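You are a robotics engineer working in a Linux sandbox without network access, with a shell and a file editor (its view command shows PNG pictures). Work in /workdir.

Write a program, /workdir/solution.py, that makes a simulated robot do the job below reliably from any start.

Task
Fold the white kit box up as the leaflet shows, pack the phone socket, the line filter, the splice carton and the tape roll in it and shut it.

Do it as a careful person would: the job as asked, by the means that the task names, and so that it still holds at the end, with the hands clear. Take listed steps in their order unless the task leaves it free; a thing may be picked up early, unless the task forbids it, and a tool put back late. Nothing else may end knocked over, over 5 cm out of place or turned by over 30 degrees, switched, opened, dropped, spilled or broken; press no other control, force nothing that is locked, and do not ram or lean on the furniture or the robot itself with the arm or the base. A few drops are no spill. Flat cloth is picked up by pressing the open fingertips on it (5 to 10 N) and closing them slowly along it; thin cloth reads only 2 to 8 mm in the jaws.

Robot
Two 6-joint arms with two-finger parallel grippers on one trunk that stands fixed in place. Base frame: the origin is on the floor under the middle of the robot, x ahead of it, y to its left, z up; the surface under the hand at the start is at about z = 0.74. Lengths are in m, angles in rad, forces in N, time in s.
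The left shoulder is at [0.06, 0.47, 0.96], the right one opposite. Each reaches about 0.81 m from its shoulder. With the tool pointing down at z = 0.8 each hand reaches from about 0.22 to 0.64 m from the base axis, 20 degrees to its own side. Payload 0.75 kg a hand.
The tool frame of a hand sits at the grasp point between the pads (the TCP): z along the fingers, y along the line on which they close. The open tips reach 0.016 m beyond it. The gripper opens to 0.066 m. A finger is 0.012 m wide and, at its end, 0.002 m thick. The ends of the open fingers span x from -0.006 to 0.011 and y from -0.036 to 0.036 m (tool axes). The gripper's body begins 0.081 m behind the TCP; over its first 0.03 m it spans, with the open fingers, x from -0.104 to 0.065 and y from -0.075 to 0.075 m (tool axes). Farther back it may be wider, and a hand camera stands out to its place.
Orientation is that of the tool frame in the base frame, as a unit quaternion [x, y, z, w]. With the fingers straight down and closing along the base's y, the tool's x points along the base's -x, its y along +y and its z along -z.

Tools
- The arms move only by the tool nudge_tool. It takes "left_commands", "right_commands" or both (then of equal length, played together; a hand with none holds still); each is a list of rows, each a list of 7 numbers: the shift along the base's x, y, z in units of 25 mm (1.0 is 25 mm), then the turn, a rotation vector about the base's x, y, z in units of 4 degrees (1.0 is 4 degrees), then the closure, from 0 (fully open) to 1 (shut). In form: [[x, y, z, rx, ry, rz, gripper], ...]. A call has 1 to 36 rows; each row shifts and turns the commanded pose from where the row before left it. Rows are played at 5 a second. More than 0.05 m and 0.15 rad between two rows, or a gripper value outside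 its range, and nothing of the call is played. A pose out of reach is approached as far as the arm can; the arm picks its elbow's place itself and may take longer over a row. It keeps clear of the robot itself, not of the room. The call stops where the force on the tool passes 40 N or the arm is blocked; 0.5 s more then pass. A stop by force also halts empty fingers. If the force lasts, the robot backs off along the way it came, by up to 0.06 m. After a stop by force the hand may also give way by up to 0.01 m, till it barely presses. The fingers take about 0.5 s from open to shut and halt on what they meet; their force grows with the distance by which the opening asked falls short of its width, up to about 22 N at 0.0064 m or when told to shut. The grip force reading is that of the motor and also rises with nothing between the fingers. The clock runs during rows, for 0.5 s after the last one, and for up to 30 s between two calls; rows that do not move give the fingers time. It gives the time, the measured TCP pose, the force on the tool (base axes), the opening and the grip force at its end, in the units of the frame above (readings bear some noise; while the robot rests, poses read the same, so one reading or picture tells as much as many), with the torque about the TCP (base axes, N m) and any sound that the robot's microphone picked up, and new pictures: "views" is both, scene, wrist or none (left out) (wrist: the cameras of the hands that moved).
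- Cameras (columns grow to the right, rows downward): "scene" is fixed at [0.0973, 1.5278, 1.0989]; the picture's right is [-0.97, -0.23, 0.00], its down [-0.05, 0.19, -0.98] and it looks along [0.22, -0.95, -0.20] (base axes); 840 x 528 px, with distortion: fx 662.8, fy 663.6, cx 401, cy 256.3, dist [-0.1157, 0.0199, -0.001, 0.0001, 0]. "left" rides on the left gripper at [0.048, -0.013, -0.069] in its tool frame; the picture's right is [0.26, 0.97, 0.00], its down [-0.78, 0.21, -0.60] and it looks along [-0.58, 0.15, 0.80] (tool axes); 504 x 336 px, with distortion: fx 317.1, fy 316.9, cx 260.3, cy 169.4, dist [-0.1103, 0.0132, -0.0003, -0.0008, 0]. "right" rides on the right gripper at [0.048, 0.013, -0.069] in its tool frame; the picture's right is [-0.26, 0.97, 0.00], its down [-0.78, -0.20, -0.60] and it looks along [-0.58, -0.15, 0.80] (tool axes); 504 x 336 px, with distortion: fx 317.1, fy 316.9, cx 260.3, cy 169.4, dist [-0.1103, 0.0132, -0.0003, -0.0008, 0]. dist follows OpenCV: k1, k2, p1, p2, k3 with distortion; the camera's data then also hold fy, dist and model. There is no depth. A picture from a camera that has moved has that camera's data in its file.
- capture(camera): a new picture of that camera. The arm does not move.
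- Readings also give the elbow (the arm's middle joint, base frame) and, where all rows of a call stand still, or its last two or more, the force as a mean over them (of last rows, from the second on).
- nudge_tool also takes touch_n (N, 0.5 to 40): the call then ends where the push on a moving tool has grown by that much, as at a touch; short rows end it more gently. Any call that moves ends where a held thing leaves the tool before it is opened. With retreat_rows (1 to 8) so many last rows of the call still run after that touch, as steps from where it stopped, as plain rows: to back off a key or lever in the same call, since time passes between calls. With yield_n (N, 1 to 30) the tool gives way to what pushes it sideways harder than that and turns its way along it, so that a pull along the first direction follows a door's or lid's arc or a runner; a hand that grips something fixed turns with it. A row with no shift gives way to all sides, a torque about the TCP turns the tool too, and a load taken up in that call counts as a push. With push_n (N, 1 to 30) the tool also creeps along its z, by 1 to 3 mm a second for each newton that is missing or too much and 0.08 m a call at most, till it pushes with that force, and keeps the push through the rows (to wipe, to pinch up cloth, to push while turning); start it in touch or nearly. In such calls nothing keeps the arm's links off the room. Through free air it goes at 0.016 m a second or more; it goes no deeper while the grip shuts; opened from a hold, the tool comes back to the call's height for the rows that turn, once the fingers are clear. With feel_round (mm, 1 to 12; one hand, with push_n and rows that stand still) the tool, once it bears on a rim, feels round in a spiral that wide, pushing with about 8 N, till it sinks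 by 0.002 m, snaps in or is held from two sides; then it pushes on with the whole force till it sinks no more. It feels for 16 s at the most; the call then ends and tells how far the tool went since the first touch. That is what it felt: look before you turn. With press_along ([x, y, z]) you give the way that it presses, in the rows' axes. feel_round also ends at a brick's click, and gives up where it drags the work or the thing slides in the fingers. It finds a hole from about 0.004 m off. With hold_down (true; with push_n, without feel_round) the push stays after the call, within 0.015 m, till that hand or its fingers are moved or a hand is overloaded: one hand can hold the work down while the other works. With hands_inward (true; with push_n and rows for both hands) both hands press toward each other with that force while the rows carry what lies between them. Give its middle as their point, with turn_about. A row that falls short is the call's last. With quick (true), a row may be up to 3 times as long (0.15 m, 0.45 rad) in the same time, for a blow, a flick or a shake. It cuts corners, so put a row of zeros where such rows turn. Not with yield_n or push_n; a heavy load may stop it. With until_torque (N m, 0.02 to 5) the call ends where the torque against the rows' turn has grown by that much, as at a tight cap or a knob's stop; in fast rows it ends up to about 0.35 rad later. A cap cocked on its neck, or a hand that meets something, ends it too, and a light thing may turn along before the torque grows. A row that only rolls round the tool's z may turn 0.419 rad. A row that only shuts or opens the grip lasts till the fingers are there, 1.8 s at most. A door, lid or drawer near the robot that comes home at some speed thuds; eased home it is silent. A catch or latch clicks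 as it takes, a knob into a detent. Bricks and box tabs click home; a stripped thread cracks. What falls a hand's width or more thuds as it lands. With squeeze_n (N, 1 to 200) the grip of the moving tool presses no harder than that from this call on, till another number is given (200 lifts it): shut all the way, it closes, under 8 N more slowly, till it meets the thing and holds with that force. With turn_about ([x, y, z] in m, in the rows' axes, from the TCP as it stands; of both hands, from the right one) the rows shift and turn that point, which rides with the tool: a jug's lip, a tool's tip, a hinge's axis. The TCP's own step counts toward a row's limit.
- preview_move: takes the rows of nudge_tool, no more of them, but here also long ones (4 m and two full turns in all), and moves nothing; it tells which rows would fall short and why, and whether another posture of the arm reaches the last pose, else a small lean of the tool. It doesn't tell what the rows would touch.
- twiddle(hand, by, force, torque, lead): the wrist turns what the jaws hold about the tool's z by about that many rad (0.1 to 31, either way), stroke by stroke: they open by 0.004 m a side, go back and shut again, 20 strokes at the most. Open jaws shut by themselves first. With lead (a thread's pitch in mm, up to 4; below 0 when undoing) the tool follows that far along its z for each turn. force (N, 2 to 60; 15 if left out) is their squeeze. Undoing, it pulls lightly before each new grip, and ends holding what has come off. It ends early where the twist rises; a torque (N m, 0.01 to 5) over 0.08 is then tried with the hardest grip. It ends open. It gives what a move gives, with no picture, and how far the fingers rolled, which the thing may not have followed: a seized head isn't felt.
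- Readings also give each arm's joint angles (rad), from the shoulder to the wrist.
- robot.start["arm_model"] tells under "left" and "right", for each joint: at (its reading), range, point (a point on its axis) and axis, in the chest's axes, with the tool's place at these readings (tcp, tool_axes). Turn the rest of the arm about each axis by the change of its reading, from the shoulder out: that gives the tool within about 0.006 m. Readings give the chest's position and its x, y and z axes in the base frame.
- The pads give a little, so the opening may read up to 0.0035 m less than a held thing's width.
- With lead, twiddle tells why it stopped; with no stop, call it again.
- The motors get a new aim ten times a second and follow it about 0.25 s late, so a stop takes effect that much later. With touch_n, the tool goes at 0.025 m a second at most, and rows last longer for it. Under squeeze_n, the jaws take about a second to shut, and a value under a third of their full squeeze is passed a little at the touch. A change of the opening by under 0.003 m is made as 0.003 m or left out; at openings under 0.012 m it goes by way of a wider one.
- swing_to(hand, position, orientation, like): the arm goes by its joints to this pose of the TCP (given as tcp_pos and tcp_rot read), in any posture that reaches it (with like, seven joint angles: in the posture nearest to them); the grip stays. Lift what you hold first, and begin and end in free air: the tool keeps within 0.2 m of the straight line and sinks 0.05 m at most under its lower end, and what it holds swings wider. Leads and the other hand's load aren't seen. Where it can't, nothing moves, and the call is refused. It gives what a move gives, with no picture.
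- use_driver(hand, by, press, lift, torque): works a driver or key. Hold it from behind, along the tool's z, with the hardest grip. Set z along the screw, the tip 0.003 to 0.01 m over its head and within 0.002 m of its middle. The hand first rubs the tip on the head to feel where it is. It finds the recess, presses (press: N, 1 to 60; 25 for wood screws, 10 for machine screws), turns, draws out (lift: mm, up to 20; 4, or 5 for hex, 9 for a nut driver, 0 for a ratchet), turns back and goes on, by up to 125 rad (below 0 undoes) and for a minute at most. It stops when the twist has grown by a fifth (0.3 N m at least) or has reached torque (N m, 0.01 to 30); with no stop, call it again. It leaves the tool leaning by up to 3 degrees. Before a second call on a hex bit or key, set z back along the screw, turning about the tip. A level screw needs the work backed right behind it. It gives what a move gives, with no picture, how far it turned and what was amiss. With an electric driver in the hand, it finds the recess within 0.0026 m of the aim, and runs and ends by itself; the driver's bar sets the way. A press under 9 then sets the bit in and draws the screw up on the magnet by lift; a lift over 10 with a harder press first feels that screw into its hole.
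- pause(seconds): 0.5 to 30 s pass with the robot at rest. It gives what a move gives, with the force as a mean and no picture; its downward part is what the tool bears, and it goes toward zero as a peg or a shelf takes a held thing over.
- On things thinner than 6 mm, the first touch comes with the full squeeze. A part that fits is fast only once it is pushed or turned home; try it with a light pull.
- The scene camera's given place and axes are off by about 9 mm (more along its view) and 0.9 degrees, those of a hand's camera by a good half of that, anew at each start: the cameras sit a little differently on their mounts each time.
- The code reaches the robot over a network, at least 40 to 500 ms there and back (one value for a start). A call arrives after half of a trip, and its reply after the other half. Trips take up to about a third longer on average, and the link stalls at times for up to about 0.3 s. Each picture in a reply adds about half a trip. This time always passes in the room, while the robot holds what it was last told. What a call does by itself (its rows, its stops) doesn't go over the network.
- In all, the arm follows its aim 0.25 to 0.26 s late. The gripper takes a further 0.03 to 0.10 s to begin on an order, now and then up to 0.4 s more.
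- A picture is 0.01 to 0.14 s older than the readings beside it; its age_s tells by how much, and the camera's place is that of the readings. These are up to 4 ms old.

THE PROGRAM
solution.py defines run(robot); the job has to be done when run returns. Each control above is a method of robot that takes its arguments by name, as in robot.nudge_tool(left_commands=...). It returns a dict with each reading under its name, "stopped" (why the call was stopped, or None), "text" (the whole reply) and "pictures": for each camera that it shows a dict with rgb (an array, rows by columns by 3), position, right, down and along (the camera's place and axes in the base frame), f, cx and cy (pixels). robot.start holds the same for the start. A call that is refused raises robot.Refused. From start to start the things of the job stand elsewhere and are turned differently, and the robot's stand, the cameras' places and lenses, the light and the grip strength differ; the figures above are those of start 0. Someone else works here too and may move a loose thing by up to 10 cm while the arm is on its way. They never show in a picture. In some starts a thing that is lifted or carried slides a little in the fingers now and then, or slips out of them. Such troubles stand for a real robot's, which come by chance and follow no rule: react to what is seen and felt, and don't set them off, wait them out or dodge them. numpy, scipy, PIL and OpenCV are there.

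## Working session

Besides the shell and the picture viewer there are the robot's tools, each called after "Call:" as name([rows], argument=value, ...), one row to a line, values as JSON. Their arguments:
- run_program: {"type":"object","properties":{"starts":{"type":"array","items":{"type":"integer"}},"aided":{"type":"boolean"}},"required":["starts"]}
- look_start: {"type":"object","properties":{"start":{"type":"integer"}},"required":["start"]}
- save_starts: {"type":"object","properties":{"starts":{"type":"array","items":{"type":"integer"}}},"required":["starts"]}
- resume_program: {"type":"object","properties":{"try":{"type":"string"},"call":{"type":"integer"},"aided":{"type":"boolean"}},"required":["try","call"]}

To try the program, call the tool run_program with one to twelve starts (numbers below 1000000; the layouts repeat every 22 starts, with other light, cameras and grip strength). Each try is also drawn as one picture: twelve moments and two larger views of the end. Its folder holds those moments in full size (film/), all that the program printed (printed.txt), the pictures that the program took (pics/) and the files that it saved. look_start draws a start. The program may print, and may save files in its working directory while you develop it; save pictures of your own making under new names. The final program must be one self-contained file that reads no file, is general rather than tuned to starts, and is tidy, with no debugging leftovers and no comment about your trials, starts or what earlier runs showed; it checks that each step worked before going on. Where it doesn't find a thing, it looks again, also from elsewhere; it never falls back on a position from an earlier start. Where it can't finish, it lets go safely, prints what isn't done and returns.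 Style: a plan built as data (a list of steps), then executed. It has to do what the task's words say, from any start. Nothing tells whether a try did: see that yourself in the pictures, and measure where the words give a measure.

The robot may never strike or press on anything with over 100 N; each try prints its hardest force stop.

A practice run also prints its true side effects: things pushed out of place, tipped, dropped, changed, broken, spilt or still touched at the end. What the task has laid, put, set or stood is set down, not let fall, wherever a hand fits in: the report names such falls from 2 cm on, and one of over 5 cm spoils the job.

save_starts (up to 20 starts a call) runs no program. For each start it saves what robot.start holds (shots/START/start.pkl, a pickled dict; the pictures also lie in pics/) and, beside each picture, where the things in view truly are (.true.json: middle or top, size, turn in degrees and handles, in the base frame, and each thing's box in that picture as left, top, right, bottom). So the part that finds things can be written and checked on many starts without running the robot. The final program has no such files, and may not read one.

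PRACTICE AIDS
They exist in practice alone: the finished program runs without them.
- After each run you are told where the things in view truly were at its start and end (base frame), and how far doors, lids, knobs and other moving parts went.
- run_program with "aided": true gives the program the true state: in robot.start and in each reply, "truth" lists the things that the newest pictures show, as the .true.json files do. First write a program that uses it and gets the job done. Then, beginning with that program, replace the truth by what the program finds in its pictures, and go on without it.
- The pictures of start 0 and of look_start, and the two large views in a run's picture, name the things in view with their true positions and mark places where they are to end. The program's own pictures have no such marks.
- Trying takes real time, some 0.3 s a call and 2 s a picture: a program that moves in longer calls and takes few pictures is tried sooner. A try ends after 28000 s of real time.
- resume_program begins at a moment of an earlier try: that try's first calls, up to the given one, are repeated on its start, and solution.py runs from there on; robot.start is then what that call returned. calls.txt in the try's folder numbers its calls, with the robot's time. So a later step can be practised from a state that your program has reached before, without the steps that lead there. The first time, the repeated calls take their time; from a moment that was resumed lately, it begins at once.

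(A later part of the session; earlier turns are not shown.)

```bash
cd /workdir; cat src/a_motion.py src/z_dev.py
```

```text
"""Fold the white kit box, pack the four things in it and shut it.

Lengths are in mm and forces in N. Fold angles are in degrees, joint angles in rad.
"""
import re
from collections import namedtuple
from contextlib import contextmanager, suppress
from functools import partial
from itertools import islice, product

import cv2
import numpy as np
from scipy.optimize import least_squares
from scipy.spatial.transform import Rotation


class Trouble(Exception):
    """A step cannot go on as planned."""


# ---------------------------------------------------------------- geometry

EX, EY, EZ = np.eye(3)
inv, norm = np.linalg.inv, np.linalg.norm


def sind(a):
    return np.sin(np.radians(a))


def cosd(a):
    return np.cos(np.radians(a))


def unit(v):
    return np.asarray(v, float) / norm(v)


def expr(v):
    return cv2.Rodrigues(np.array(v, float))[0]


def logr(R):
    return Rotation.from_matrix(R).as_rotvec()


def turn(axis, degrees):
    return expr(np.asarray(axis) * np.radians(degrees))


def pose(p=(0, 0, 0), R=np.eye(3)):
    T = np.eye(4)
    T[:3, :3], T[:3, 3] = R, p
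    return T


def twist(x):
    """The pose given by a shift and a rotation vector."""
    return pose(x[:3], expr(x[3:]))


def carry(T, points):
    return np.asarray(points, float) @ T[:3, :3].T + T[:3, 3]


def heading(T):
    return np.degrees(np.arctan2(T[1, 0], T[0, 0]))


def tool_axes(fingers, closing):
    z = unit(fingers)
    y = unit(closing - z * (closing @ z))
    return np.array([np.cross(y, z), y, z]).T


# ---------------------------------------------------------------- the arms

SIDE = {"left": 1, "right": -1}
UPPER_ARM, FOREARM, HAND = np.array([59.55, 0, 300]), 300, 200
SHOULDER = np.array([60, 470, 960])
LIMITS = np.array([[-3.05, 3.05], [-1.815, 1.22], [.3, 3.1], [-3.05, 3.05], [-1.83, 2.19], [-3.05, 3.05]])
SAG = np.array([0, 2.9, 2.9, 8, 8, 0]) * 1e-6                # rad per N mm of the links' weight
FRICTION = np.array([4, 4.5, 6, 3, 3, 5]) * 1e-3             # rad by which a moving joint trails
GEAR_FRICTION = np.array([0, 1.15, .9, 0, 0, 0]) * 1e-6      # and more of that per N mm of load
COMPLIANCE = np.array([10.5, 3.8, 4.4, 13, 27, 50]) * 1e-6      # rad per N mm of load
TIP = np.array([3.2, 0, 15.3])                        # between the fingertips, tool axes
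TIP_THICKNESS, TIP_WIDTH, OPEN = 2.16, 9.7, 66
RECESS = .1                                           # slope at which a finger's inner face recedes from its tip
FULL_SQUEEZE = 200
DOWN = np.diag([-1., 1, -1])

# A waypoint: tool pose, opening, force on the work, number of rows. None keeps what was.
Via = namedtuple("Via", "pose width force rows", defaults=(None,) * 4)


def placed(tips, R):
    """The tool pose with these axes that has the fingertips at this point."""
    return pose(np.asarray(tips, float) - R @ TIP, R)


def leaning(closing, roll=0, pitch=0):
    """Axes of a tool that points down and closes along this direction, rolled about x and then pitched about y."""
    closing = unit(closing)
    return tool_axes(closing * sind(roll) - EZ * cosd(roll), closing * cosd(roll) + EZ * sind(roll)) @ turn(EY, pitch)


def flipped(R):
    """The same grasp with the fingers changed over."""
    return R * [-1, -1, 1]


def clear_of_body(T):
    """Whether a hand at the height of the bench keeps off the robot's own body."""
    return carry(T, [TIP, -EZ * 130])[:, 0].min() - OPEN / 2 * abs(T[0, 1]) > 234


def about_y(a):
    c, s = np.cos(a), np.sin(a)
    return np.array([[c, 0, s], [0, 1, 0], [-s, 0, c]])


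def about_z(a):
    c, s = np.cos(a), np.sin(a)
    return np.array([[c, -s, 0], [s, c, 0], [0, 0, 1]])


class Arm:
    """One arm's kinematics, their calibration, and the offsets that make the soft joints track."""

    def __init__(self, name, reading):
        self.name, self.side = name, SIDE[name]
        self.shoulder = SHOULDER * [1, self.side, 1]
        self.offsets, self.base, self.tool = np.zeros(6), np.eye(4), np.eye(4)
        self.read(reading)
        self.resync()
        self.width = self.opening

    def links(self, q):
        s = self.side
        R0 = about_z(-s * q[0])
        R1 = R0 @ about_y(q[1])
        R2 = R1 @ about_y(q[2])
        R3 = R2 @ about_z(-s * q[3])
        R4 = R3 @ about_y(q[4])
        R5 = R4 @ about_z(-s * q[5])
        elbow = self.shoulder + R1 @ UPPER_ARM
        wrist = elbow + R2[:, 2] * FOREARM
        points = np.array([self.shoulder, self.shoulder, elbow, wrist, wrist, wrist])
        axes = np.array([-s * EZ, R0[:, 1], R1[:, 1], -s * R2[:, 2], R3[:, 1], -s * R4[:, 2]])
        return pose(wrist + R5[:, 2] * HAND, R5), points, axes

    def forward(self, q):
        return self.links(q)[0]

    def inverse(self, T, near=None):
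        s, upper = self.side, norm(UPPER_ARM)
        w = T[:3, 3] - T[:3, 2] * HAND - self.shoulder
        c = (w @ w - upper ** 2 - FOREARM ** 2) / (2 * upper * FOREARM)
        if abs(c) > 1:
            return None
        bend, crank = np.arccos(c), np.arctan2(UPPER_ARM[0], UPPER_ARM[2])
        q0 = -s * np.arctan2(w[1], w[0])
        q1 = np.arctan2(norm(w[:2]), w[2]) - np.arctan2(FOREARM * np.sin(bend), upper + FOREARM * c) - crank
        q2 = bend + crank
        M = (about_z(-s * q0) @ about_y(q1 + q2)).T @ T[:3, :3]
        a, b, g = np.arctan2(M[1, 2], M[0, 2]), np.arccos(np.clip(M[2, 2], -1, 1)), np.arctan2(M[2, 1], -M[2, 0])
        plain = np.array([q0, q1, q2, -s * a, b, -s * g])
        if near is None:
            return plain
        both = [plain, np.array([q0, q1, q2, -s * (a + np.pi), -b, -s * (g + np.pi)])]
        for q in both:
            q[[3, 5]] += 2 * np.pi * np.round((near - q)[[3, 5]] / (2 * np.pi))
        return min(both, key=lambda q: np.abs(q - near).sum())

    def weight(self, q):
        T, points, axes = self.links(q)
        masses = [(.9, points[1:3].mean(0), 2), (.7, points[2:4].mean(0), 3), (.9, points[3] + T[:3, :3] @ [10, 0, 90], 6)]
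        torque = np.zeros(6)
        for kg, at, joints in masses:
            torque[:joints] += (np.cross(axes, at - points) @ (-9.81 * kg * EZ))[:joints]
        return torque

    def miss(self):
        """How far the fingertips are from where they are meant to be."""
        return carry(self.true_pose(), TIP) - carry(self.true_pose(self.aim), TIP)

    def read(self, reading):
        value = lambda key: np.array(reading[f"{self.name}_{key}"], float)
        self.reported = pose(value("tcp_pos") * 1000, Rotation.from_quat(value("tcp_rot")).as_matrix())
        coarse = np.delete(value("joint angles"), 2)
        fine = self.inverse(self.reported, coarse)
        self.q = fine if fine is not None and np.abs(fine - coarse).max() < .01 else coarse
        self.opening, self.squeeze, self.felt = float(value("opening")) * 1000, float(value("gripper_force")), value("force")

    def resync(self):
        """After a stop the robot holds the arm where it is; the commanded pose is then only roughly known."""
        self.command, self.aim, self.adrift = self.forward(self.q - SAG * self.weight(self.q)), self.q.copy(), True
        self.drift, self.bias, self.force = np.zeros(6), np.zeros(6), np.zeros(3)

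    def true_pose(self, q=None):
        return self.base @ self.forward((self.q if q is None else q) + self.offsets) @ self.tool

    def joints_for(self, T, near=None):
        q = self.inverse(inv(self.base) @ T @ inv(self.tool), None if near is None else near + self.offsets)
        return None if q is None else q - self.offsets

    def solve(self, T, near=None):
        q = self.joints_for(T, near)
        if q is None or (q < LIMITS[:, 0] + .03).any() or (q > LIMITS[:, 1] - .03).any():
            raise Trouble(f"the {self.name} hand does not reach {np.round(T[:3, 3])}")
        return q

    def room(self, poses):
        """The smallest margin to a joint's limit or a straight wrist along these poses."""
        q, margin = None, 9
        for T in poses:
            q = self.joints_for(T, q)
            if q is None:
                return -9
            margin = min(margin, (q - LIMITS[:, 0]).min(), (LIMITS[:, 1] - q).min(), abs(q[4]) - .1)
        return margin

    def easiest(self, ways, poses_of):
        """Of several ways to make a stroke, the one that leaves most room. Earlier ones are preferred."""
        def merit(numbered):
            poses = poses_of(numbered[1])
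            room = self.room(poses)
            spin = abs(self.joints_for(poses[0])[5]) if room > 0 else 0
            return min(room, .28) - .004 * numbered[0] - .01 * spin
        return max(enumerate(ways), key=merit)[1]

    def row(self, q, width, force, next_q):
        """One row of nudge_tool, led by the sag, the friction and the wanted force."""
        T, points, axes = self.links(q)
        torque = np.cross(axes, carry(T, TIP) - points) @ force
        step, pressing = q - self.aim, np.sign(torque) * (np.abs(torque) > 1000)
        self.drift = np.clip(self.drift + step / np.where(pressing, .003, .001), -1, 1)
        yielding = (step * pressing < -1e-4) & ((next_q - q) * pressing < 1e-4)
        self.drift = np.where((pressing != 0) & ~yielding, pressing, self.drift)
        before, weight = self.command, self.weight(q)
        friction = (FRICTION + GEAR_FRICTION * np.abs(weight - torque)) * self.drift
        self.command = self.forward(np.clip(q - SAG * weight + friction + self.bias + COMPLIANCE * torque, *LIMITS.T))
        self.aim, self.width, self.force = q, width, force
        shift = (self.command - before)[:3, 3] / 25
        spin = np.degrees(logr(self.command[:3, :3] @ before[:3, :3].T)) / 4
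        return [*map(float, shift), *map(float, spin), float(np.clip(1 - width / OPEN, 0, 1))]

    def path(self, vias, step=20, spin=.1):
        """Rows (joints, opening, force) that take the fingertips along straight lines."""
        q, width, force, rows = self.aim, self.width, self.force, []
        for via in vias:
            via = via if isinstance(via, Via) else Via(via)
            A = self.true_pose(q)
            B = A if via.pose is None else via.pose
            width1 = width if via.width is None else via.width
            force1 = force if via.force is None else np.asarray(via.force, float)
            a, b, v = carry(A, TIP), carry(B, TIP), logr(B[:3, :3] @ A[:3, :3].T)
            n = via.rows or int(max(1, np.ceil(norm(b - a) / step), np.ceil(norm(v) / spin)))
            t = 0
            while t < 1 - 1e-6:
                dt = min(1 / n, 1 - t)
                while True:
                    R = expr(v * (t + dt)) @ A[:3, :3]
                    q1 = self.solve(pose(a + (b - a) * (t + dt) - R @ TIP, R), q)
                    if np.abs(q1 - q).max() < .18 or dt < .02 / n:
                        break
                    dt *= .7
                t, q = t + dt, q1
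                rows.append((q, width + (width1 - width) * t, force + (force1 - force) * t))
            width, force = width1, force1
        return rows

    def joint_path(self, q, width, rise):
        """Rows that go to these joint angles through free air. rise tells how far a pose on the way has to be raised."""
        n = int(np.abs((q - self.aim) * [1, 1, 1, .7, .7, .6]).max() / .06) + 1
        straight = np.linspace(self.aim, q, n + 1)
        rises = [rise(self.true_pose(u)) for u in straight]
        ahead, qs = [self.lifted(u, max(rises[max(k - 1, 0):k + 2])) for k, u in enumerate(straight)] + [q], [self.aim]
        while ahead:
            A, B = self.forward(qs[-1]), self.forward(ahead[0])
            if norm(logr(A[:3, :3] @ B[:3, :3].T)) > .115 or norm((A - B)[:3, 3]) > 32:
                ahead.insert(0, (qs[-1] + ahead[0]) / 2)
            elif np.abs(ahead[0] - qs[-1]).max() > 1e-4:
                qs.append(ahead.pop(0))
            else:
                del ahead[0]
        return [(u, w, np.zeros(3)) for u, w in zip(qs[1:] or [q], np.linspace(self.width, width, max(len(qs), 2))[1:])]

    def lifted(self, q, height):
        """The joint angles that raise the tool by this height, or as much of it as the arm can."""
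        for part in np.arange(height, 1, -15):
            up = self.joints_for(pose(EZ * part) @ self.true_pose(q), q)
            if up is not None and np.abs(up - q).max() < .6 and (np.clip(up, *(LIMITS + [.03, -.03]).T) == up).all():
                return up
        return q


def fell_short(text):
    """Whether a reply tells of a pose that was missed by more than a slight lean of the tool."""
    misses = re.findall(r"short by ([\d.]+) m and ([\d.]+) rad", text)
    return "out of reach" in text and not (misses and (np.array(misses, float) < [.002, .06]).all())


class Rig:
    """Plays paths on the robot and keeps the arms' readings."""

    def __init__(self, robot, obstacles):
        self.robot, self.reply, self.clicks, self.obstacles = robot, robot.start, 0, obstacles
        self.arms = {name: Arm(name, robot.start) for name in SIDE}
        self.left, self.right = self.arms["left"], self.arms["right"]

    def call(self, control, **arguments):
        try:
            self.note(getattr(self.robot, control)(**arguments))
        except self.robot.Refused as refusal:
            for arm in self.arms.values():
                arm.resync()
            raise Trouble(f"a move was refused: {refusal}") from refusal

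    def note(self, reply):
        self.reply, self.clicks = reply, self.clicks + "".join(re.findall("heard:.*", reply["text"])).count("click")
        for arm in self.arms.values():
            arm.read(reply)

    def play(self, paths, may_stop=False, **options):
        """Play rows for one arm or both. Returns whether they ran to their end."""
        n = max(map(len, paths.values())) + 2 * ("views" in options)
        paths = {arm: rows + rows[-1:] * (n + 1 - len(rows)) for arm, rows in paths.items()}
        i = 0
        while i < n:
            chunk = range(i, min(i + 36, n))
            rows = {f"{arm.name}_commands": [arm.row(*p[k], p[k + 1][0]) for k in chunk] for arm, p in paths.items()}
            extra = {key: value for key, value in options.items() if key != "views" or chunk.stop == n}
            if any(norm(r[:3]) > 1.95 or norm(r[3:6]) > 2.1 for hand in rows.values() for r in hand):
                extra["quick"] = True
            self.call("nudge_tool", **rows, **extra)
            i, text = chunk.stop, self.reply["text"]
            if self.reply["stopped"] or fell_short(text):
                for arm in self.arms.values():
                    if arm not in paths and arm.force.any():
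                        paths[arm] = [(arm.aim, arm.width, arm.force)] * (n + 1)
                    arm.resync()
                slipped = re.search(r"stopped in row (\d+).*held thing left", text)
                if may_stop:
                    return False
                if not slipped:
                    raise Trouble(f"a move was stopped: {self.reply['stopped'] or 'out of reach'}")
                i = min(chunk.start + int(slipped[1]), n - 1)
        return True

    def move(self, arm, *vias, step=20, spin=.1, **options):
        return self.play({arm: arm.path(vias, step, spin)}, **options)

    def travel(self, arm, T, width=None, **options):
        """Go to a pose by the joints, no lower than its two ends and over all that is in the way."""
        if arm.adrift:
            self.swing(arm, arm.true_pose(), arm.q)
        floor = min(carry(T, TIP)[2], carry(arm.true_pose(arm.aim), TIP)[2])
        arm.bias, clearance = np.zeros(6), self.obstacles()
        rise = lambda U: max(floor - carry(U, TIP)[2], 12 - clearance(U))
        return self.play({arm: arm.joint_path(arm.solve(T), arm.width if width is None else width, rise)}, **options)

    def swing(self, arm, T, near=None):
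        """Go to a pose in the robot's own way; afterwards the commanded pose is known exactly."""
        q = arm.solve(T, near)
        C = arm.forward(q)
        self.call("swing_to", hand=arm.name, position=list(C[:3, 3] / 1000), like=list(np.insert(q, 2, 0)),
                  orientation=list(Rotation.from_matrix(C[:3, :3]).as_quat()))
        arm.resync()
        arm.command, arm.adrift = C, False

    def settle(self, arm, within=1.0, tries=2):
        """Take out what is left of the fingertips' error at the end of a move."""
        for _ in range(tries):
            if norm(arm.miss()) < within:
                return
            error = arm.aim - arm.q
            large = np.abs(error) > .0012
            arm.bias += np.where(large & (np.sign(error) * arm.drift > .9), .9 * error, 0)
            arm.drift = np.where(large, np.sign(error), arm.drift)
            self.play({arm: [(arm.aim, arm.width, arm.force)] * 2})


import os, pickle, time, traceback
OUT = open('out.txt', 'w')
_m = re.search(r'(\d+)_start(\d+)', os.getcwd())
RUN, START = (int(_m[1]), int(_m[2])) if _m else (0, int(os.environ.get('START', 14)))
def say(*a): print(*a, file=OUT, flush=True)
def r1(v, n=1): return np.round(np.asarray(v, float), n).tolist()
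AB = {'left side':'LS','right side':'RS','left front ear':'LFE','right front ear':'RFE','left back ear':'LBE','right back ear':'RBE','front wall':'FW','wall top':'WT','inner wall':'IW','back wall':'BW','lid':'LID','left lid wing':'LW','right lid wing':'RW','lid flap':'FL'}
class Log:
    def __init__(s, robot):
        s.r = robot; s.start = robot.start; s.Refused = robot.Refused; s.log = [('start', {}, dict(robot.start, pictures=dict(robot.start.get('pictures', {}))))]; s.truth = {}; s.take(robot.start)
    def hook(s, n, k, r): pass
    def take(s, r):
        if 'truth' in r: s.truth = {t['name'].replace('white kit box ', '').replace('white kit box', 'box'): t for t in r['truth']}
    def __getattr__(s, n):
        f = getattr(s.r, n)
        def g(**k):
            r = f(**k); s.log.append((n, k, dict(r, pictures=dict(r.get('pictures') or {})))); s.take(r); s.hook(n, k, r)
            if n == 'nudge_tool':
                x = [l for l in r['text'].split('\n') if l and not l.startswith(('left_', 'right_', 'time', 'chest', 'left joints', 'right joints', 'stops so', 'picture')) and '.png' not in l]
                if x: say('   !', OFFSET + len(s.log) - 1, re.sub(r'\(the readings.*?\)', '', ' '.join(x))[:130])
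            return r
        return g
def true_box(job):
    th = job.rig.robot.truth
    if 'box' not in th: return None
    if 'back wall' not in th and 'lid' in th:
        p = (np.array(th['lid']['pivot']) - th['box']['centre']) * 1000; p = turn(EZ, -th['box']['yaw']) @ p; th['back wall'] = dict(now=np.degrees(np.arctan2(p[2], p[1] - 94.6)), pivot=None)
    if 'lid' not in th and 'lid flap' in th:
        p = (np.array(th['lid flap']['pivot']) - th['box']['centre']) * 1000; p = turn(EZ, -th['box']['yaw']) @ p - EY * 94.6; lid = np.degrees(np.arccos(np.clip((p[1:] @ p[1:] - 52.1 ** 2 - 182 ** 2) / (2 * 52.1 * 182), -1, 1))) * (norm(p[1:]) < 230)
        th['lid'] = dict(now=lid, pivot=None); th.setdefault('back wall', dict(now=np.degrees(np.arctan2(p[2], p[1]) - np.arctan2(182 * sind(lid), 52.1 + 182 * cosd(lid))), pivot=None))
    b = th['box']; flat = lambda *n: all(k in th and abs(th[k]['now']) < 2 for k in n)
    ref = {'left side': (-91, 0), 'right side': (91, 0), 'front wall': (0, -94.5), 'back wall': (0, 94.6)}
    if flat('front wall'): ref['wall top'] = (0, -146.6)
    if flat('back wall'): ref['lid'] = (0, 146.7)
    a = np.array([(0, 0)] + [v for k, v in ref.items() if k in th and th[k]['pivot'] is not None]); c = np.array([b['centre'][:2]] + [th[k]['pivot'][:2] for k in ref if k in th and th[k]['pivot'] is not None]) * 1000
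    yaw = np.degrees(np.angle((((c - c.mean(0)) @ [1, 1j]) * ((a - a.mean(0)) @ [1, -1j])).sum())) if len(a) > 2 else b['yaw']
    return Box(*(c.mean(0) - turn(EZ, yaw)[:2, :2] @ a.mean(0)), yaw, {k: th[k]['now'] if k in th and k != 'floor' else job.box.angles[k] for k in PANELS})
TRACE = open('trace.txt', 'w'); STATES = {}; OFFSET = 0; FAKE = os.environ.get('FAKE'); RESUME = None; STOP = None; SNAP = ()
import sys
def angles_text(th, only=None): return ' '.join(f"{v}{th[k]['now']:.0f}" for k, v in AB.items() if k in th and abs(th[k]['now']) > 1.5 and (not only or k in only))
def call_no(job): return OFFSET + len(job.rig.robot.log) - 1
def box_error(job):
    b = true_box(job) if job.box else None
    if b is None or not hasattr(job, 'D'): return b, ''
    E = inv(job.box.frame) @ job.D @ b.frame; th = job.rig.robot.truth
    return b, f"{E[0,3]:.1f},{E[1,3]:.1f},{heading(E):.1f}" + (f" tilt{th['box']['tilt']}" if th['box']['tilt'] > 1 else '')
def trace(job, n, k, r):
    if 'left_tcp_pos' not in r or job.box is None: return
    f = sys._getframe(2); names = []
    while f and len(names) < 2:
        if f.f_code.co_name not in ('g', 'call', 'play', 'move', 'hook', '<lambda>', 'travel', 'wrapped'): names.append(f'{f.f_code.co_name}:{f.f_lineno}')
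        f = f.f_back
    t = f"c{call_no(job)} t{r['time_s']:.0f} {' '.join(names)}"; B = inv(job.box.frame)
    for a in job.rig.arms.values():
        if a.name + '_commands' in k or k.get('hand') == a.name:
            a.read(r); t += f" {a.name[0]}{str([round(v) for v in carry(B @ a.true_pose(), TIP)]).replace(' ', '')}e{str([round(v) for v in a.miss()]).replace(' ', '')} w{a.opening:.1f}/{a.width:.0f} g{a.squeeze:.0f} F{norm(a.felt):.0f}"
    if 'transfer' in t or 'set_down' in t or 'deliver' in t:
        for a in job.rig.arms.values():
            for nm in SIZES:
                th = job.rig.robot.truth.get(nm)
                if th and hasattr(job, 'D') and a.name + '_commands' in k:
                    p = carry(job.D, np.array(th['centre']) * 1000); d = p - carry(a.true_pose(), TIP)
                    if norm(d) < 60: t += f" {nm[:4]}{str([round(v) for v in d]).replace(' ', '')}t{th.get('tilt')}"
    print(t, '|', box_error(job)[1], angles_text(job.rig.robot.truth), file=TRACE, flush=True)
_locate, _look, _note, _plan, _calibrate = locate_box, Job.look, Job.note_item, plan_transfer, calibrate
def locate_box(pictures, box, loose):
    job = JOB; before = job.box; f = _locate(pictures, box, loose); job.box = f.box
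    b, e = box_error(job); job.box = before; th = job.rig.robot.truth
    keep(job, pictures[-1], 'look', prior=vars(box), loose=dict(loose), n=len(pictures))
    say(f"  look c{call_no(job)}" + '+' * (len(pictures) - 1), f"{f.share:.2f} d{f.doubt:.1f}", e, *[f"{AB[n]}{f.box.angles[n]:.0f}" + (f"/{th[n]['now'] + (th['inner wall']['now'] if n == 'wall top' and 'inner wall' in th else 0):.0f}" if n in th else '') for n in loose])
    return f
LOOKS = []; SEEN = []
def keep(job, picture, kind, **more):
    c = next(c for c in job.cameras.values() if c.last is picture); b = true_box(job) if hasattr(job, 'D') else None; th = job.rig.robot.truth
    if b: F = job.D @ b.frame; b = dict(x=F[0, 3], y=F[1, 3], yaw=heading(F), angles=b.angles)
    items = {n: (*carry(job.D, np.array(th[n]['centre']) * 1000), th[n]['yaw'] + heading(job.D), th[n].get('tilt')) for n in SIZES if n in th and hasattr(job, 'D')}
    LOOKS.append(dict(kind=kind, call=call_no(job), hand=c.arm.name, rgb=picture.rgb, focal=picture.focal, centre=picture.centre, dist=picture.dist, pose=picture.pose, q=picture.q,
                      fingers=picture.fingers, tints=c.tints, true=b, seen=[k for k in PANELS if k in th], items=items, box=vars(job.box), known={n: (i.x, i.y, i.yaw) for n, i in job.items.items()}, **more))
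def note_item(job, picture, name, *least):
    if not LOOKS or LOOKS[-1]['rgb'] is not picture.rgb: keep(job, picture, 'item', name=name, who=sys._getframe(1).f_code.co_name)
    old = dict(job.items); r = _note(job, picture, name, *least); th = job.rig.robot.truth
    if name in th and hasattr(job, 'D'):
        c = carry(job.D, np.array(th[name]['centre']) * 1000); t = Item(name, c[0], c[1], th[name]['yaw'] + heading(job.D)); px = picture.project(t.points()); vis = (picture.shows(px) & (sample(picture.fingers, px) == 0)).mean()
        if r: i = job.items[name]; say(f"  see c{call_no(job)} {name[:6]} {i.x:.0f},{i.y:.0f} e{np.hypot(i.x - t.x, i.y - t.y):.0f},{0 if i.round else (i.yaw - t.yaw + 45) % 90 - 45:.0f}")
        elif vis > .9: say(f"  MISS c{call_no(job)} {name[:6]} {t.x:.0f},{t.y:.0f}")
    elif r: i = job.items[name]; say(f"  see c{call_no(job)} {name[:6]} {i.x:.0f},{i.y:.0f}")
    return r
Job.note_item = note_item
_follows = card_follows
def card_follows(before, after, middle):
    r = False if FAKE else _follows(before, after, middle); th = JOB.rig.robot.truth
    if r or 'box' in th and th['box']['centre'][2] > .7455: say(f"  CLING c{call_no(JOB)}", r, th.get('box', {}).get('centre'))
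    return r
def plan_transfer(job, arm, item, places, tilt):
    t = time.time(); m = _plan(job, arm, item, places, tilt)
    say(f"  plan {arm.name[0]} {item.name[:6]} n{len(places)}", f"tilt{np.degrees(np.arccos(-m.pose[2, 2])):.0f} skew{m.item.yaw - item.yaw:.0f} -> {m.goal.x:.0f},{m.goal.y:.0f}" if m else None, f't{time.time() - t:.0f}' * (time.time() - t > 3)); return m
ARM_KEYS = ('command', 'aim', 'width', 'force', 'drift', 'bias', 'adrift')
def dump(job, k):
    return pickle.dumps(dict(k=k, arms={n: {k: getattr(a, k) for k in ARM_KEYS} for n, a in job.rig.arms.items()}, box=job.box and vars(job.box), clicks=job.rig.clicks, D=getattr(job, 'D', None),
        cams={a.name: (c.values, c.mount, c.tints, c.hidden) for a, c in job.cameras.items()}, items={n: (i.x, i.y, i.yaw) for n, i in job.items.items()}, rest=dict(bench_end=job.bench_end, lost=job.lost, bare=job.bare, searched=job.searched, stirred=job.stirred, unsure=job.unsure, attempt=job.attempt)))
def load(job, data):
    d = pickle.loads(data); job.box = Box(**d['box']); job.rig.clicks = d['clicks']; vars(job).update(d['rest']); job.items = {n: Item(n, *v) for n, v in d['items'].items()}
    if d['D'] is not None: job.D = d['D']
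    for a, c in job.cameras.items():
        v, c.mount, c.tints, c.hidden = d['cams'][a.name]; c.adopt(v); c.last.fingers = c.hidden; vars(a).update(d['arms'][a.name])
    return d['k']
def logged(k, step):
    def work(job, *a):
        if job.box: STATES[call_no(job)] = dump(job, k)
        if job.attempt == 0: say(f"# {k} {step.goal} c{call_no(job)} t{job.rig.reply['time_s']:.0f}")
        if STOP is not None and k >= STOP: raise KeyboardInterrupt
        try: r = step.work(job, *a)
        except Trouble as e:
            say(f'  TROUBLE c{call_no(job)}', str(e)[:50]); SEEN.append((k, str(e)[:18]))
            if SEEN.count(SEEN[-1]) > 2: raise KeyboardInterrupt
            raise
        if k == 0 and true_box(job): job.D = job.box.frame @ inv(true_box(job).frame)
        if step.work is calibrate: c = job.cameras[job.rig.arms[a[0]]]; say('  cal', len(c.views), r1(c.misfits, 0))
        if r and k in SNAP: job.rig.robot.capture(camera='scene')
        return r
    return step._replace(work=work)
_run, _init = run, Job.__init__
def run(robot):
    global OFFSET
    L = Log(robot); t = time.time(); PLAN[:] = [logged(k, s) for k, s in enumerate(PLAN)]
    if RESUME: OFFSET = RESUME[1]; L.start = dict(robot.start, pictures=pickle.load(open(f'/workdir/runs/{RESUME[0]:03d}_start{START}/first.pkl', 'rb')))
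    pickle.dump(L.start['pictures'], open('first.pkl', 'wb'))
    def init(job, robot):
        global JOB
        JOB = job; _init(job, robot); L.hook = lambda n, k, r: trace(job, n, k, r)
        if RESUME:
            for c in job.cameras.values(): c.last.rgb = c.last.rgb
            S = pickle.load(open(f'/workdir/runs/{RESUME[0]:03d}_start{START}/states.pkl', 'rb')); del PLAN[:load(job, S[max(c for c in S if c <= RESUME[1])]) * (len(PLAN) > 1)]
    Job.__init__ = init
    try: _run(L)
    except KeyboardInterrupt: pass
    except Exception: say(traceback.format_exc()[-900:])
    finally: pickle.dump(LOOKS, open('looks.pkl', 'wb')); pickle.dump(STATES, open('states.pkl', 'wb')); pickle.dump(L.log, open('log.pkl', 'wb')); say('real', round(time.time() - t), 'sim', JOB.rig.reply.get('time_s'), '|', angles_text(L.truth))
```

```bash
cd /workdir; cat src/c_setup.py src/d_strokes.py
```

```text
# ---------------------------------------------------------------- keeping track

# Where to look for the things, in this order (base frame).
LOOKOUTS = [(420, -90), (560, -130), (420, -240), (560, 30), (320, 20), (600, -270), (660, -100), (600, 220), (300, 220), (420, 300),
            (600, 450), (420, 660), (400, 780)]
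CLEARLY, FAINTLY = .55, .38    # the scores from which a thing counts as seen, and as seen for want of better
INSIDE = 82                    # how far from the floor's middle a thing may reach, clear of the wings and the flap


def cells(points):
    """The indices of the grid's cells under these points."""
    index = np.round((np.asarray(points)[..., :2] - GRID[0, 0, :2]) / 3).astype(int)
    return tuple(np.clip(index, 0, np.array(GRID.shape[:2]) - 1).T)


def heights_of(points):
    """How high these points stand over the bench in and beside each cell of the grid."""
    heights = np.zeros(GRID.shape[:2], np.float32)
    np.maximum.at(heights, cells(points), points[:, 2] - BENCH)
    return cv2.dilate(heights, square(3))


def distance_from(mask):
    return 3 * cv2.distanceTransform(np.uint8(~mask), cv2.DIST_L2, 5)


def hand_points(width):
    """Points on the fingers and just ahead of the camera and the gripper's body, in tool axes."""
    fingers = [(x, s * (width / 2 + y), TIP[2] - d) for s in (1, -1) for d in range(0, 72, 4)
               for x in (-1.6 - .37 * d, TIP[0], 8.1 + .2 * d) for y in (RECESS * d, TIP_THICKNESS + .44 * d)]
    camera = [(x, y, -60) for x in (35, 50, 65) for y in range(-30, 31, 10)]
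    return np.array(fingers + camera + [(x, y, -75) for x in range(-104, 66, 13) for y in range(-75, 76, 15)], float)


def headroom(heights, points):
    return (points[:, 2] - BENCH - heights[cells(points)]).min()


class Job:
    """The robot, its cameras, and what is known of the box, the things and the bench."""

    def __init__(self, robot):
        self.rig = Rig(robot, self.obstacles)
        self.left, self.right = self.rig.left, self.rig.right
        self.cameras = {arm: Camera(self.rig, arm) for arm in (self.left, self.right)}
        self.box, self.stirred, self.unsure = None, False, {}
        self.items, self.lost, self.bench_end = {}, {}, np.inf
        self.bare, self.searched = np.zeros((2, *GRID.shape[:2]), bool)
        self.attempt, self.troubles = 0, 0

    def other(self, arm):
        return self.right if arm is self.left else self.left

    def calibrated(self):
        return [arm for arm, camera in self.cameras.items() if camera.hidden is not None]

    def heights(self, without=None):
        return heights_of(np.concatenate([self.box.points()] + [item.points() for name, item in self.items.items() if name != without]))

    def obstacles(self):
        """A function that tells how far a hand at some pose keeps over the box and the things."""
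        heights, hand = cv2.dilate(self.heights(), square(11)) if self.box else np.zeros(GRID.shape[:2]), hand_points(OPEN)
        return lambda T: headroom(heights, carry(T, hand))

    def park(self, arm):
        T = placed([300, 400 * arm.side, 1000], DOWN)
        if arm.adrift or norm((arm.true_pose(arm.aim) - T)[:3, 3]) > 40:
            self.rig.travel(arm, T, squeeze_n=FULL_SQUEEZE)

    def withdraw(self):
        """Ease off, let go, and take both hands up and away."""
        self.stirred = True
        for arm in (self.right, self.left):
            T = arm.true_pose()
            if arm.adrift:
                arm.width = arm.opening
            if carry(T, TIP)[2] < BENCH + 170:
                back = T @ pose(-EZ * 70)
                for via in (Via(T, min(arm.opening + 12 * (arm.squeeze > 3), OPEN), EZ * 0, 3), back, pose(EZ * 60) @ back):
                    with suppress(Trouble):
                        self.rig.move(arm, via, may_stop=True, squeeze_n=FULL_SQUEEZE)
        for arm in (self.right, self.left):
            with suppress(Trouble):
                self.park(arm)

    def touch(self, *panels, between=(-4, 104)):
        """Note that the box and these panels are about to move."""
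        self.stirred = True
        self.unsure.update(dict.fromkeys(panels, between))

    def assume(self, angles):
        self.box = self.box.but(angles=angles)

    def picture_from(self, arm, T):
        self.park(self.other(arm))
        self.rig.travel(arm, T, OPEN, views="wrist", squeeze_n=FULL_SQUEEZE)
        picture = self.cameras[arm].take()
        self.bare |= bare_bench(picture)
        return picture

    def view(self, arm, point, extent, distance, cost, tried=()):
        """A picture of the surroundings of a point, from the pose that costs least with the way to it."""
        camera, floor = self.cameras[arm], max(self.box.points()[:, 2].max(), BENCH + 60) + 60
        options = []
        for further in (0, 80, 160):
            options = options or camera.viewpoints(pose(point), (extent, extent), np.add([-40, 40], distance + further), floor, 50)
        if not options:
            raise Trouble(f"the {arm.name} camera has no view of {np.round(point)}")
        way = lambda q, start: np.abs((q - start) * [1, 1, 1, .7, .7, .6]).max()
        q = min(options, key=lambda q: cost(camera.pose_at(q)) + .25 * way(q, arm.aim) + sum(way(q, other) < .45 for other in tried))
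        return self.picture_from(arm, arm.true_pose(q))

    def view_box(self, boxes, pictures, distance):
        """One more picture of the box, the one that adds most to these, whichever of the boxes is true."""
        freedoms, last = [Freedom(box, self.unsure) for box in boxes], self.cameras[self.left].last
        known = [sum(free.promise(picture) for picture in pictures) for free in freedoms]
        cost = lambda T: np.mean([free.doubts(had + free.promise(last, T)).sum() for free, had in zip(freedoms, known)])
        placements = boxes[0].placements()
        middles = [carry(placements[name], FACES[name].mean(0)) for name in self.unsure if distance < 400]
        point = np.mean(middles * 2 + [carry(boxes[0].frame, EY * 30)], 0)
        return self.view(self.left, point, 70, distance, cost, [picture.q for picture in pictures])

    def look(self):
        """Find the box and the panels that were touched since the last look, from as many sides as it takes."""
        pictures, boxes, distance = [], [self.box], 290
        for round_ in range(7 * self.stirred):
            pictures = pictures[-2:] + [self.view_box(boxes, pictures[-2:], distance)]
            standing = {name: (angle - 9, angle + 9) for name, angle in self.box.angles.items() if angle > 30 and name not in ROLLED}
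            fit = locate_box(pictures, self.box, {**standing, **self.unsure} if round_ > 2 else self.unsure)
            surprising = any(abs(fit.box.angles[name] - self.box.angles[name]) > 25 for name in self.unsure)
            if fit.share > .86 - .04 * round_ and fit.doubt < 1.1 + .4 * round_ and (round_ or not surprising):
                self.box, self.unsure, self.stirred = fit.box, {}, False
                return
            distance = 290 if fit.share > .6 else 420
            if fit.share > .6:
                self.box = Box(fit.box.x, fit.box.y, fit.box.yaw, self.box.angles)
            boxes = [self.box] + [fit.box] * int(fit.share > .6)
        if self.stirred:
            raise Trouble("the box is not to be made out")

    def angle(self, *panels):
        """How far these panels are folded in all, after a new look if one is due."""
        self.look()
        return sum(self.box.angles[name] for name in panels)

    def note_item(self, picture, name, least=CLEARLY):
        item, score = find_item(picture, name, self.items.get(name))
        if score > least:
            self.items[name], self.bench_end = item, min(self.bench_end, item.y)
            self.lost.pop(name, None)
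            self.bare |= distance_from(heights_of(item.points()) > 0) < 10
        return score > least

    def survey(self, x, y):
        """Look down at this part of the bench with the nearer camera and note the things there."""
        point = np.array([x, y, BENCH])
        arm = min(self.calibrated(), key=lambda arm: norm(arm.shoulder - point))
        picture = self.view(arm, point, 20, 330, lambda T: 3 * T[2, 2])
        for name in [name for name in SIZES if name not in self.items]:
            self.note_item(picture, name)
        pixels = picture.project(GRID + EZ * BENCH)
        self.searched |= distance_from(~picture.shows(pixels) | (sample(picture.fingers, pixels) > 0)) > 30
        return picture

    def lose(self, name, point):
        """Note that a thing is no longer known to be anywhere, but may be near this point."""
        self.items.pop(name, None)
        self.lost[name] = point[:2]

    def doubt(self, place):
        """Note that something stands at this place, which may be any of the things near it."""
        self.bare &= heights_of(place.points()) == 0
        for name, item in list(self.items.items()):
            if np.hypot(item.x - place.x, item.y - place.y) < 170:
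                self.lose(name, item.frame[:3, 3])

    def packed(self, name):
        return name in self.items and (np.abs(carry(inv(self.box.frame), self.items[name].points())[:, :2]) < INSIDE + 4).all()

    def find(self, name):
        """The thing where it was last seen or put; if that isn't known, look for it all over the bench."""
        near = [self.lost[name] + offset for offset in ([0, 0], [50, -50], [-40, 50])] if name in self.lost else []
        pictures = []
        for x, y in near + LOOKOUTS + [(self.box.x, self.box.y)]:
            if name not in self.items:
                with suppress(Trouble):
                    pictures.append(self.survey(x, y))
        if pictures and name not in self.items:
            self.note_item(max(pictures, key=lambda picture: find_item(picture, name)[1]), name, FAINTLY)
        if name not in self.items:
            raise Trouble(f"the {name} is not to be seen")
        return self.items[name]


def find_blank(job):
    """Look down from high up, and from other places if need be, till the blank's outline fits."""
    camera = job.cameras[job.left]
    for x, y, distance in [(420, 230, 470), (420, 120, 430), (420, 350, 430), (470, 230, 400)]:
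        T = camera.aim([x, y, CARD_TOP], distance, turn(EY, 12) @ turn(EZ, -15) @ DOWN)
        job.rig.travel(job.left, T, OPEN, views="wrist")
        picture = camera.take()
        guesses = [search_box([picture], Box(x, y - 60, yaw), 204, 20, 12) for yaw in (-40, 0, 40, 80)]
        box = max(guesses, key=lambda guess: guess[1])[0]
        if camera.add_view(picture, box, 24):
            return camera.adjust(box, True)
    raise Trouble("the blank is not to be seen")


def calibrate(job, hand, views):
    """Calibrate an arm and its camera on the blank. The left one finds the blank and so sets the frame for both."""
    rig, arm = job.rig, job.rig.arms[hand]
    camera, sets_frame = job.cameras[arm], arm is job.left
    camera.forget()
    if not sets_frame:
        job.look()
    job.park(job.other(arm))
    box = find_blank(job) if sets_frame else job.box
    for q in camera.plan_views(box, views):
        rig.travel(arm, arm.true_pose(q), OPEN, views="wrist")
        if camera.add_view(camera.take(), box, 60 if len(camera.views) < 4 else 18):
            box = camera.adjust(box, sets_frame)
    if len(camera.views) < views * .6:
        raise Trouble(f"the {hand} camera saw the blank too seldom")
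    camera.find_fingers()
    box = camera.adjust(box, sets_frame)
    job.box = box = camera.align(box, placed([290, 200, CARD_TOP], leaning(EX))) if sets_frame else box
    for picture, _, _ in camera.views:
        picture.pose = camera.pose_at(picture.q)
        job.bare |= bare_bench(picture)
    job.bare |= heights_of(box.points()) > 0
    job.touch()
    job.look()
    return norm((job.box.frame - box.frame)[:3, 3]) < 5


# ---------------------------------------------------------------- creasing

# Where on its crease each panel is worked (box axes), and how far the panel reaches from there.
CREASES = {"left side": ((-91, 10), 51.9), "right side": ((91, 10), 51.9), "inner wall": ((0, -149), 53.1),
           "left lid wing": ((-87.5, 255), 45.1), "right lid wing": ((87.5, 255), 45.1), "lid flap": ((0, 328.7), 44.7)}
KEPT, ELASTIC = .587, 12.4    # a fold springs back to KEPT * (its largest angle - ELASTIC)
STANDING = 37                 # from this angle on, a panel is pushed over rather than lifted
# The places in front of the robot where the arms reach all that they have to.
CREASING_PLACE, FOLDING_PLACE = Box(392, 165, 0), Box(388, 135, 0)
CLOSELY, ROUGHLY = (8, 10, 3), (20, 22, 7)    # how near to such a place the box is brought: x, y, turn

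# Ways to hold on to a panel's edge: squeeze, the anchor's press and inward draw, and whether to halt half way.
Manner = namedtuple("Manner", "squeeze press draw halts")
MANNERS = [Manner(6, 20, 2, True), Manner(5, 21, 0, False)]


def rest_after(angle):
    return max(0, KEPT * (angle - ELASTIC))


class Crease:
    """Strokes of one hand that fold a panel up from the bench.

    The inner fingertip, the anchor, holds the card down beside the crease. The outer finger takes
    the panel's edge, and the hand rolls about the anchor.
    """

    def __init__(self, job, arm, name, rest):
        self.rig, self.arm, self.camera, self.rest = job.rig, arm, job.cameras[arm], rest
        point, self.length = CREASES[name]
        self.inset = min(OPEN - self.length * cosd(rest) - 3.2, 22) if rest < STANDING else min(OPEN - self.gap(0, rest, 0) - 7, self.length)
        self.outward = job.box.frame[:3, :3] @ PANELS[name].outward

        def merit(way):
            self.sense, self.pitch, self.top, shift = way
            self.hinge = carry(job.box.frame, np.r_[point, 0] + EY * shift)
            poses = [self.pose(0, OPEN, 75), self.pose(-1, OPEN)] + [self.pose(roll, 50) for roll in np.linspace(0, self.top, 7)]
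            room = self.room = arm.room(poses) if clear_of_body(pose(self.outward * (self.inset - 7)) @ self.pose(0, OPEN)) else -1
            spin = abs(arm.joints_for(poses[0])[5] - arm.q[5]) if room > 0 else 0
            return min(room, .28) + 4 * min(room, .08) - .003 * (abs(self.pitch) + spin) - .005 * (self.pitch > 0) - .0004 * shift + .024 * self.top
        tops, shifts = (36,) if name == "inner wall" else (45, 39), (0, 30, 60) if name == "left side" else (0,)
        merit(max(product((1, -1), (0, -12, 12, -20, 20, -28), tops, shifts), key=merit))
        self.press = np.interp(norm((self.hinge - arm.shoulder)[:2]), [250, 450], [11, 14])

    def anchor_point(self, width):
        return TIP - [TIP_WIDTH / 2 * np.sign(self.pitch), self.sense * (width / 2 + TIP_THICKNESS), 0]

    def pose(self, roll, width, up=0):
        c, s = cosd(roll), sind(roll)
        R = tool_axes(self.outward * s - EZ * c, self.sense * (self.outward * c + EZ * s)) @ turn(EY, self.pitch)
        anchor = self.hinge - self.outward * (self.inset + TIP_THICKNESS) + EZ * (up + .5)
        return pose(anchor - R @ self.anchor_point(width), R)

    def measured_inset(self):
        return (self.hinge - carry(self.arm.true_pose(), self.anchor_point(self.arm.opening))) @ self.outward - TIP_THICKNESS

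    def gap(self, inset, angle, roll):
        """The opening at which the outer finger holds the panel at this angle, by its edge or with the tip."""
        depth = self.length * sind(angle - roll) - inset * sind(roll)
        by_edge = inset * cosd(roll) + self.length * cosd(angle - roll) + CARD / 2 * sind(angle - roll) - RECESS * max(depth, 0)
        return max(by_edge, (inset * sind(angle) + CARD) / sind(angle - roll)) if angle - roll > 80 else by_edge

    def move(self, *vias, **options):
        return self.rig.move(self.arm, *vias, **options)

    def seat(self, roll, width, press):
        self.rig.travel(self.arm, self.pose(0, OPEN, 75), OPEN, squeeze_n=FULL_SQUEEZE)
        self.move(Via(self.pose(roll, width, 4), width), Via())
        self.rig.settle(self.arm, 1.2)
        self.move(Via(self.pose(roll, width), rows=1), Via(force=-EZ * press, rows=2))

    def lift(self, manner):
        """Take the panel by its edge and roll it up. Returns the angle at which it should rest."""
        rest, L = self.rest, self.length
        flat, reach, seated = rest < 4, L * cosd(rest), self.inset
        width, plant = seated + reach + 3, np.interp(rest, [0, 4, 10], [-1.4, -1, .3])
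        force = lambda roll: -EZ * np.interp(roll, [15, 40], [manner.press, self.press]) - self.outward * manner.draw
        self.seat(plant, width, manner.press)
        self.move(Via(self.pose(plant, width - 3), width - 10, force(0), 2), Via(rows=4), squeeze_n=5)
        inset = np.clip(self.arm.opening - reach, 1, seated + 4)
        self.inset = np.clip(self.measured_inset(), seated - 3, seated + 1)
        angle_at = lambda roll: roll + np.degrees(np.arcsin(np.clip(sind(rest) + inset * sind(roll) / L, 0, 1)))
        rolls = np.r_[0, 1, 2.5, 4.5, 7, 10, 13, 16:self.top - 1:3.5, self.top] if flat else np.r_[2, 5:self.top - 1:4, self.top]
        slack = 0
        width_at = lambda roll: self.gap(inset, angle_at(roll), roll) + slack
        for stage in np.split(rolls, [np.searchsorted(rolls, 23.1)] if flat and manner.halts else []):
            done = self.move(*[Via(self.pose(roll, width_at(roll)), width_at(roll) - 8, force(roll), 1) for roll in stage],
                             squeeze_n=manner.squeeze + (stage[-1] < 25), may_stop=True)
            slack += self.arm.opening - width_at(stage[-1])
            if not done or self.arm.squeeze < 1.5:
                break
        self.release()
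        return rest_after(angle_at(self.top))

    def release(self):
        """Let the panel spring back and rise clear of it. The anchor draws back from the crease, where it could jam."""
        T, width = self.arm.true_pose(), self.arm.opening
        opened = pose(T[:3, 1] * self.sense * (OPEN - width) / 2 - self.outward * 4) @ T
        self.move(Via(width=width + 1, rows=1), Via(pose(-self.outward) @ T, force=-EZ * 6, rows=1))
        self.move(Via(opened, OPEN, rows=int((OPEN - width) / 3.3) + 1), squeeze_n=FULL_SQUEEZE)
        self.rise_clear(opened)

    def rise_clear(self, T):
        """Rise from this pose. If the blank clings to the anchor, set it down again and stand the finger upright or rock it loose."""
        anchor = carry(T, self.anchor_point(OPEN))
        anchored = lambda R: pose(anchor - R @ self.anchor_point(OPEN), R)
        upright = [anchored(self.pose(0, OPEN)[:3, :3])]
        rocking = [anchored(turn(self.outward, angle) @ T[:3, :3]) for angle in (0, 16, -16, 16, -16, 0)]
        for loosening in (upright, rocking) * 3:
            self.move(Via(pose(EZ * 4) @ T, force=EZ * 0, rows=2), pose(EZ * 15 + self.outward * 8) @ T, views="wrist")
            low = self.camera.take()
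            self.move(pose(EZ * 40 + self.outward * 8) @ T, views="wrist")
            if not card_follows(low, self.camera.take(), self.hinge):
                return self.move(self.pose(0, OPEN, 70))
            self.move(pose(EZ * 2) @ T, Via(), Via(T, force=-EZ * 9, rows=2), step=10)
            self.move(*[U for U in loosening if self.arm.room([U]) > .04], Via(), spin=.075, may_stop=True)
            T = loosening[-1]
        raise Trouble("the blank clings to a finger")

    def fold(self, goal):
        """Push a panel that stands well up past the upright, the further the further in the anchor fits. Returns as lift does."""
        rest, inset = self.rest, self.inset
        goal = min(goal, np.interp(inset, [15, 30, 42], [128, 140, 175]))
        assist = np.degrees(np.arcsin(np.clip((sind(44) - sind(rest)) * self.length / inset, sind(2), sind(24))))
        freed = assist + np.degrees(np.arcsin(min(1, sind(rest) + inset * sind(assist) / self.length)))
        roll_at = lambda angle: np.clip(angle - 78, np.interp(angle, [rest, freed, freed + 30], [2, assist, 2]), self.top)
        width_at = lambda angle: self.gap(inset, angle, roll_at(angle))
        angles = [rest]
        for angle in np.arange(rest, goal, .25):
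            if width_at(angles[-1]) - width_at(angle) > 2.9 or abs(roll_at(angle) - roll_at(angles[-1])) > 3.9:
                angles.append(angle)
        force = lambda angle: -EZ * np.interp(roll_at(angle), [20, 45], [20, 17]) - self.outward * 2
        at = lambda angle: self.pose(roll_at(angle), width_at(angle))
        self.seat(2, width_at(rest) + 7, 20)
        rising = [Via(at(a), width_at(a), force(a), 1) for a in angles + [goal]]
        upright = np.searchsorted(angles, 85)
        done = self.move(Via(at(rest), width_at(rest), force(rest), 3), *rising[1:upright], squeeze_n=8, may_stop=True)
        stuck = not done or self.arm.opening > self.arm.width + 16
        if stuck or not self.move(*rising[upright:], Via(), squeeze_n=FULL_SQUEEZE, may_stop=True):
            self.release()
            return rest
        back = [goal] + [a for a in angles[::-2] if a > 80]
        self.move(*[Via(at(a), width_at(late), -EZ * 10, 1) for late, a in zip(back, back[1:])], Via(rows=1))
        width = min(self.gap(inset, rest_after(goal), 2) + 14, OPEN)
        self.move(Via(self.pose(2, width), width - 4, -EZ * 6, 3), Via(self.pose(2, width, 4), width, EZ * 0, 1), self.pose(0, width, 70))
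        return rest_after(goal)


def pitched(arm, lean):
    """Box axes of a tool that closes across the box and leans toward its arm's own side, its camera below."""
    return leaning(arm.side * EX, 0, -lean)


def corner(point, R, side):
    """The pose that puts the fingertips' lower (1) or upper (-1) corners at this point."""
    return placed(np.asarray(point, float) - R[:, 0] * side * TIP_WIDTH / 2, R)


@contextmanager
def holding(job, arm, point, lean, force, width=40):
    """Hold the box down with both fingertips while the other hand works; then take both hands off."""
    rig, T = job.rig, job.box.frame @ corner(point, pitched(arm, lean), 1)
    up = pose(EZ * (100 - point[2]))
    job.park(job.other(arm))
    rig.travel(arm, up @ T, width, squeeze_n=FULL_SQUEEZE)
    job.touch()
    rig.move(arm, pose(EZ * 4) @ T, Via())
    rig.settle(arm)
    rig.move(arm, Via(T, rows=1), Via(force=-EZ * force, rows=3))
    yield job.other(arm)
    job.park(job.other(arm))
    rig.move(arm, Via(force=EZ * 0, rows=2), up @ arm.true_pose(arm.aim))


def drag_nearer(job):
    """Press the fingertips on the blank's floor and draw it a little toward the creasing place."""
    arm, point = job.left, [-40, 70, .5]
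    goal = job.box.toward(CREASING_PLACE, 1)
    way = carry(goal.frame, point) - carry(job.box.frame, point)
    shift = way * min(1, 60 / (norm(way) + 1))
    lean = arm.easiest((10, 25, 35, 0), lambda lean: [job.box.frame @ corner(point, pitched(arm, lean), 1)])
    with holding(job, arm, point, lean, 11):
        job.rig.move(arm, Via(force=shift / 15 - EZ * 11, rows=1), pose(shift) @ arm.true_pose(arm.aim), Via(rows=2), step=12)
        job.box = job.box.but(*shift[:2] * .85)


def slide_box(job, goal):
    """Pinch the standing left side and slide the box to its goal."""
    rig, arm, box, grip = job.rig, job.left, job.box, [-92, 0, 18]
    frames = [box.toward(goal, share).frame for share in np.linspace(0, 1, 7)]
    hands = [f(leaning(EX, 0, pitch)) for pitch in (0, 12, -12, 24, -24, 36, -36) for f in (np.array, flipped)]
    hold = placed(grip, arm.easiest(hands, lambda R: [frame @ placed(grip, R) for frame in frames[::3]]))
    rig.travel(arm, pose(EZ * 70) @ box.frame @ hold, 60, squeeze_n=FULL_SQUEEZE)
    job.touch()
    rig.move(arm, box.frame @ hold, Via())
    rig.move(arm, Via(width=0, rows=4), Via(rows=2))
    job.box = box.toward(goal, 1)
    rig.move(arm, *[pose(EZ * 2) @ frame @ hold for frame in frames], goal.frame @ hold, Via(), step=12, spin=.05)
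    rig.settle(arm)
    rig.move(arm, Via(width=56, rows=4), pose(EZ * 70) @ goal.frame @ hold)


def bring_to(job, place, within=CLOSELY):
    job.look()
    if (np.abs([job.box.x - place.x, job.box.y - place.y, job.box.yaw - place.yaw]) < within).all():
        return True
    slide_box(job, place)


def crease(job, name, enough, over, place=CREASING_PLACE):
    """Work a panel with the left hand till it rests at this angle, at this place or wherever the blank lies. A fold goes no further than over."""
    panels = ["wall top"] if name == "inner wall" else [name]
    rest = job.angle(*panels)
    if rest >= enough:
        return True
    if not place or bring_to(job, place, ROUGHLY):
        stroke = Crease(job, job.left, name, max(rest, 0))
        if stroke.room < (.04 if place else max(.2 - .02 * job.attempt, .04)):
            return slide_box(job, place) if place else drag_nearer(job)
        job.touch(*panels)
        if rest >= STANDING and name.endswith("side"):
            job.touch(*family(name)[1:], between=(-40, 8))
        job.assume({panels[0]: stroke.lift(MANNERS[job.attempt % 2]) if rest < STANDING else stroke.fold(over)})
```

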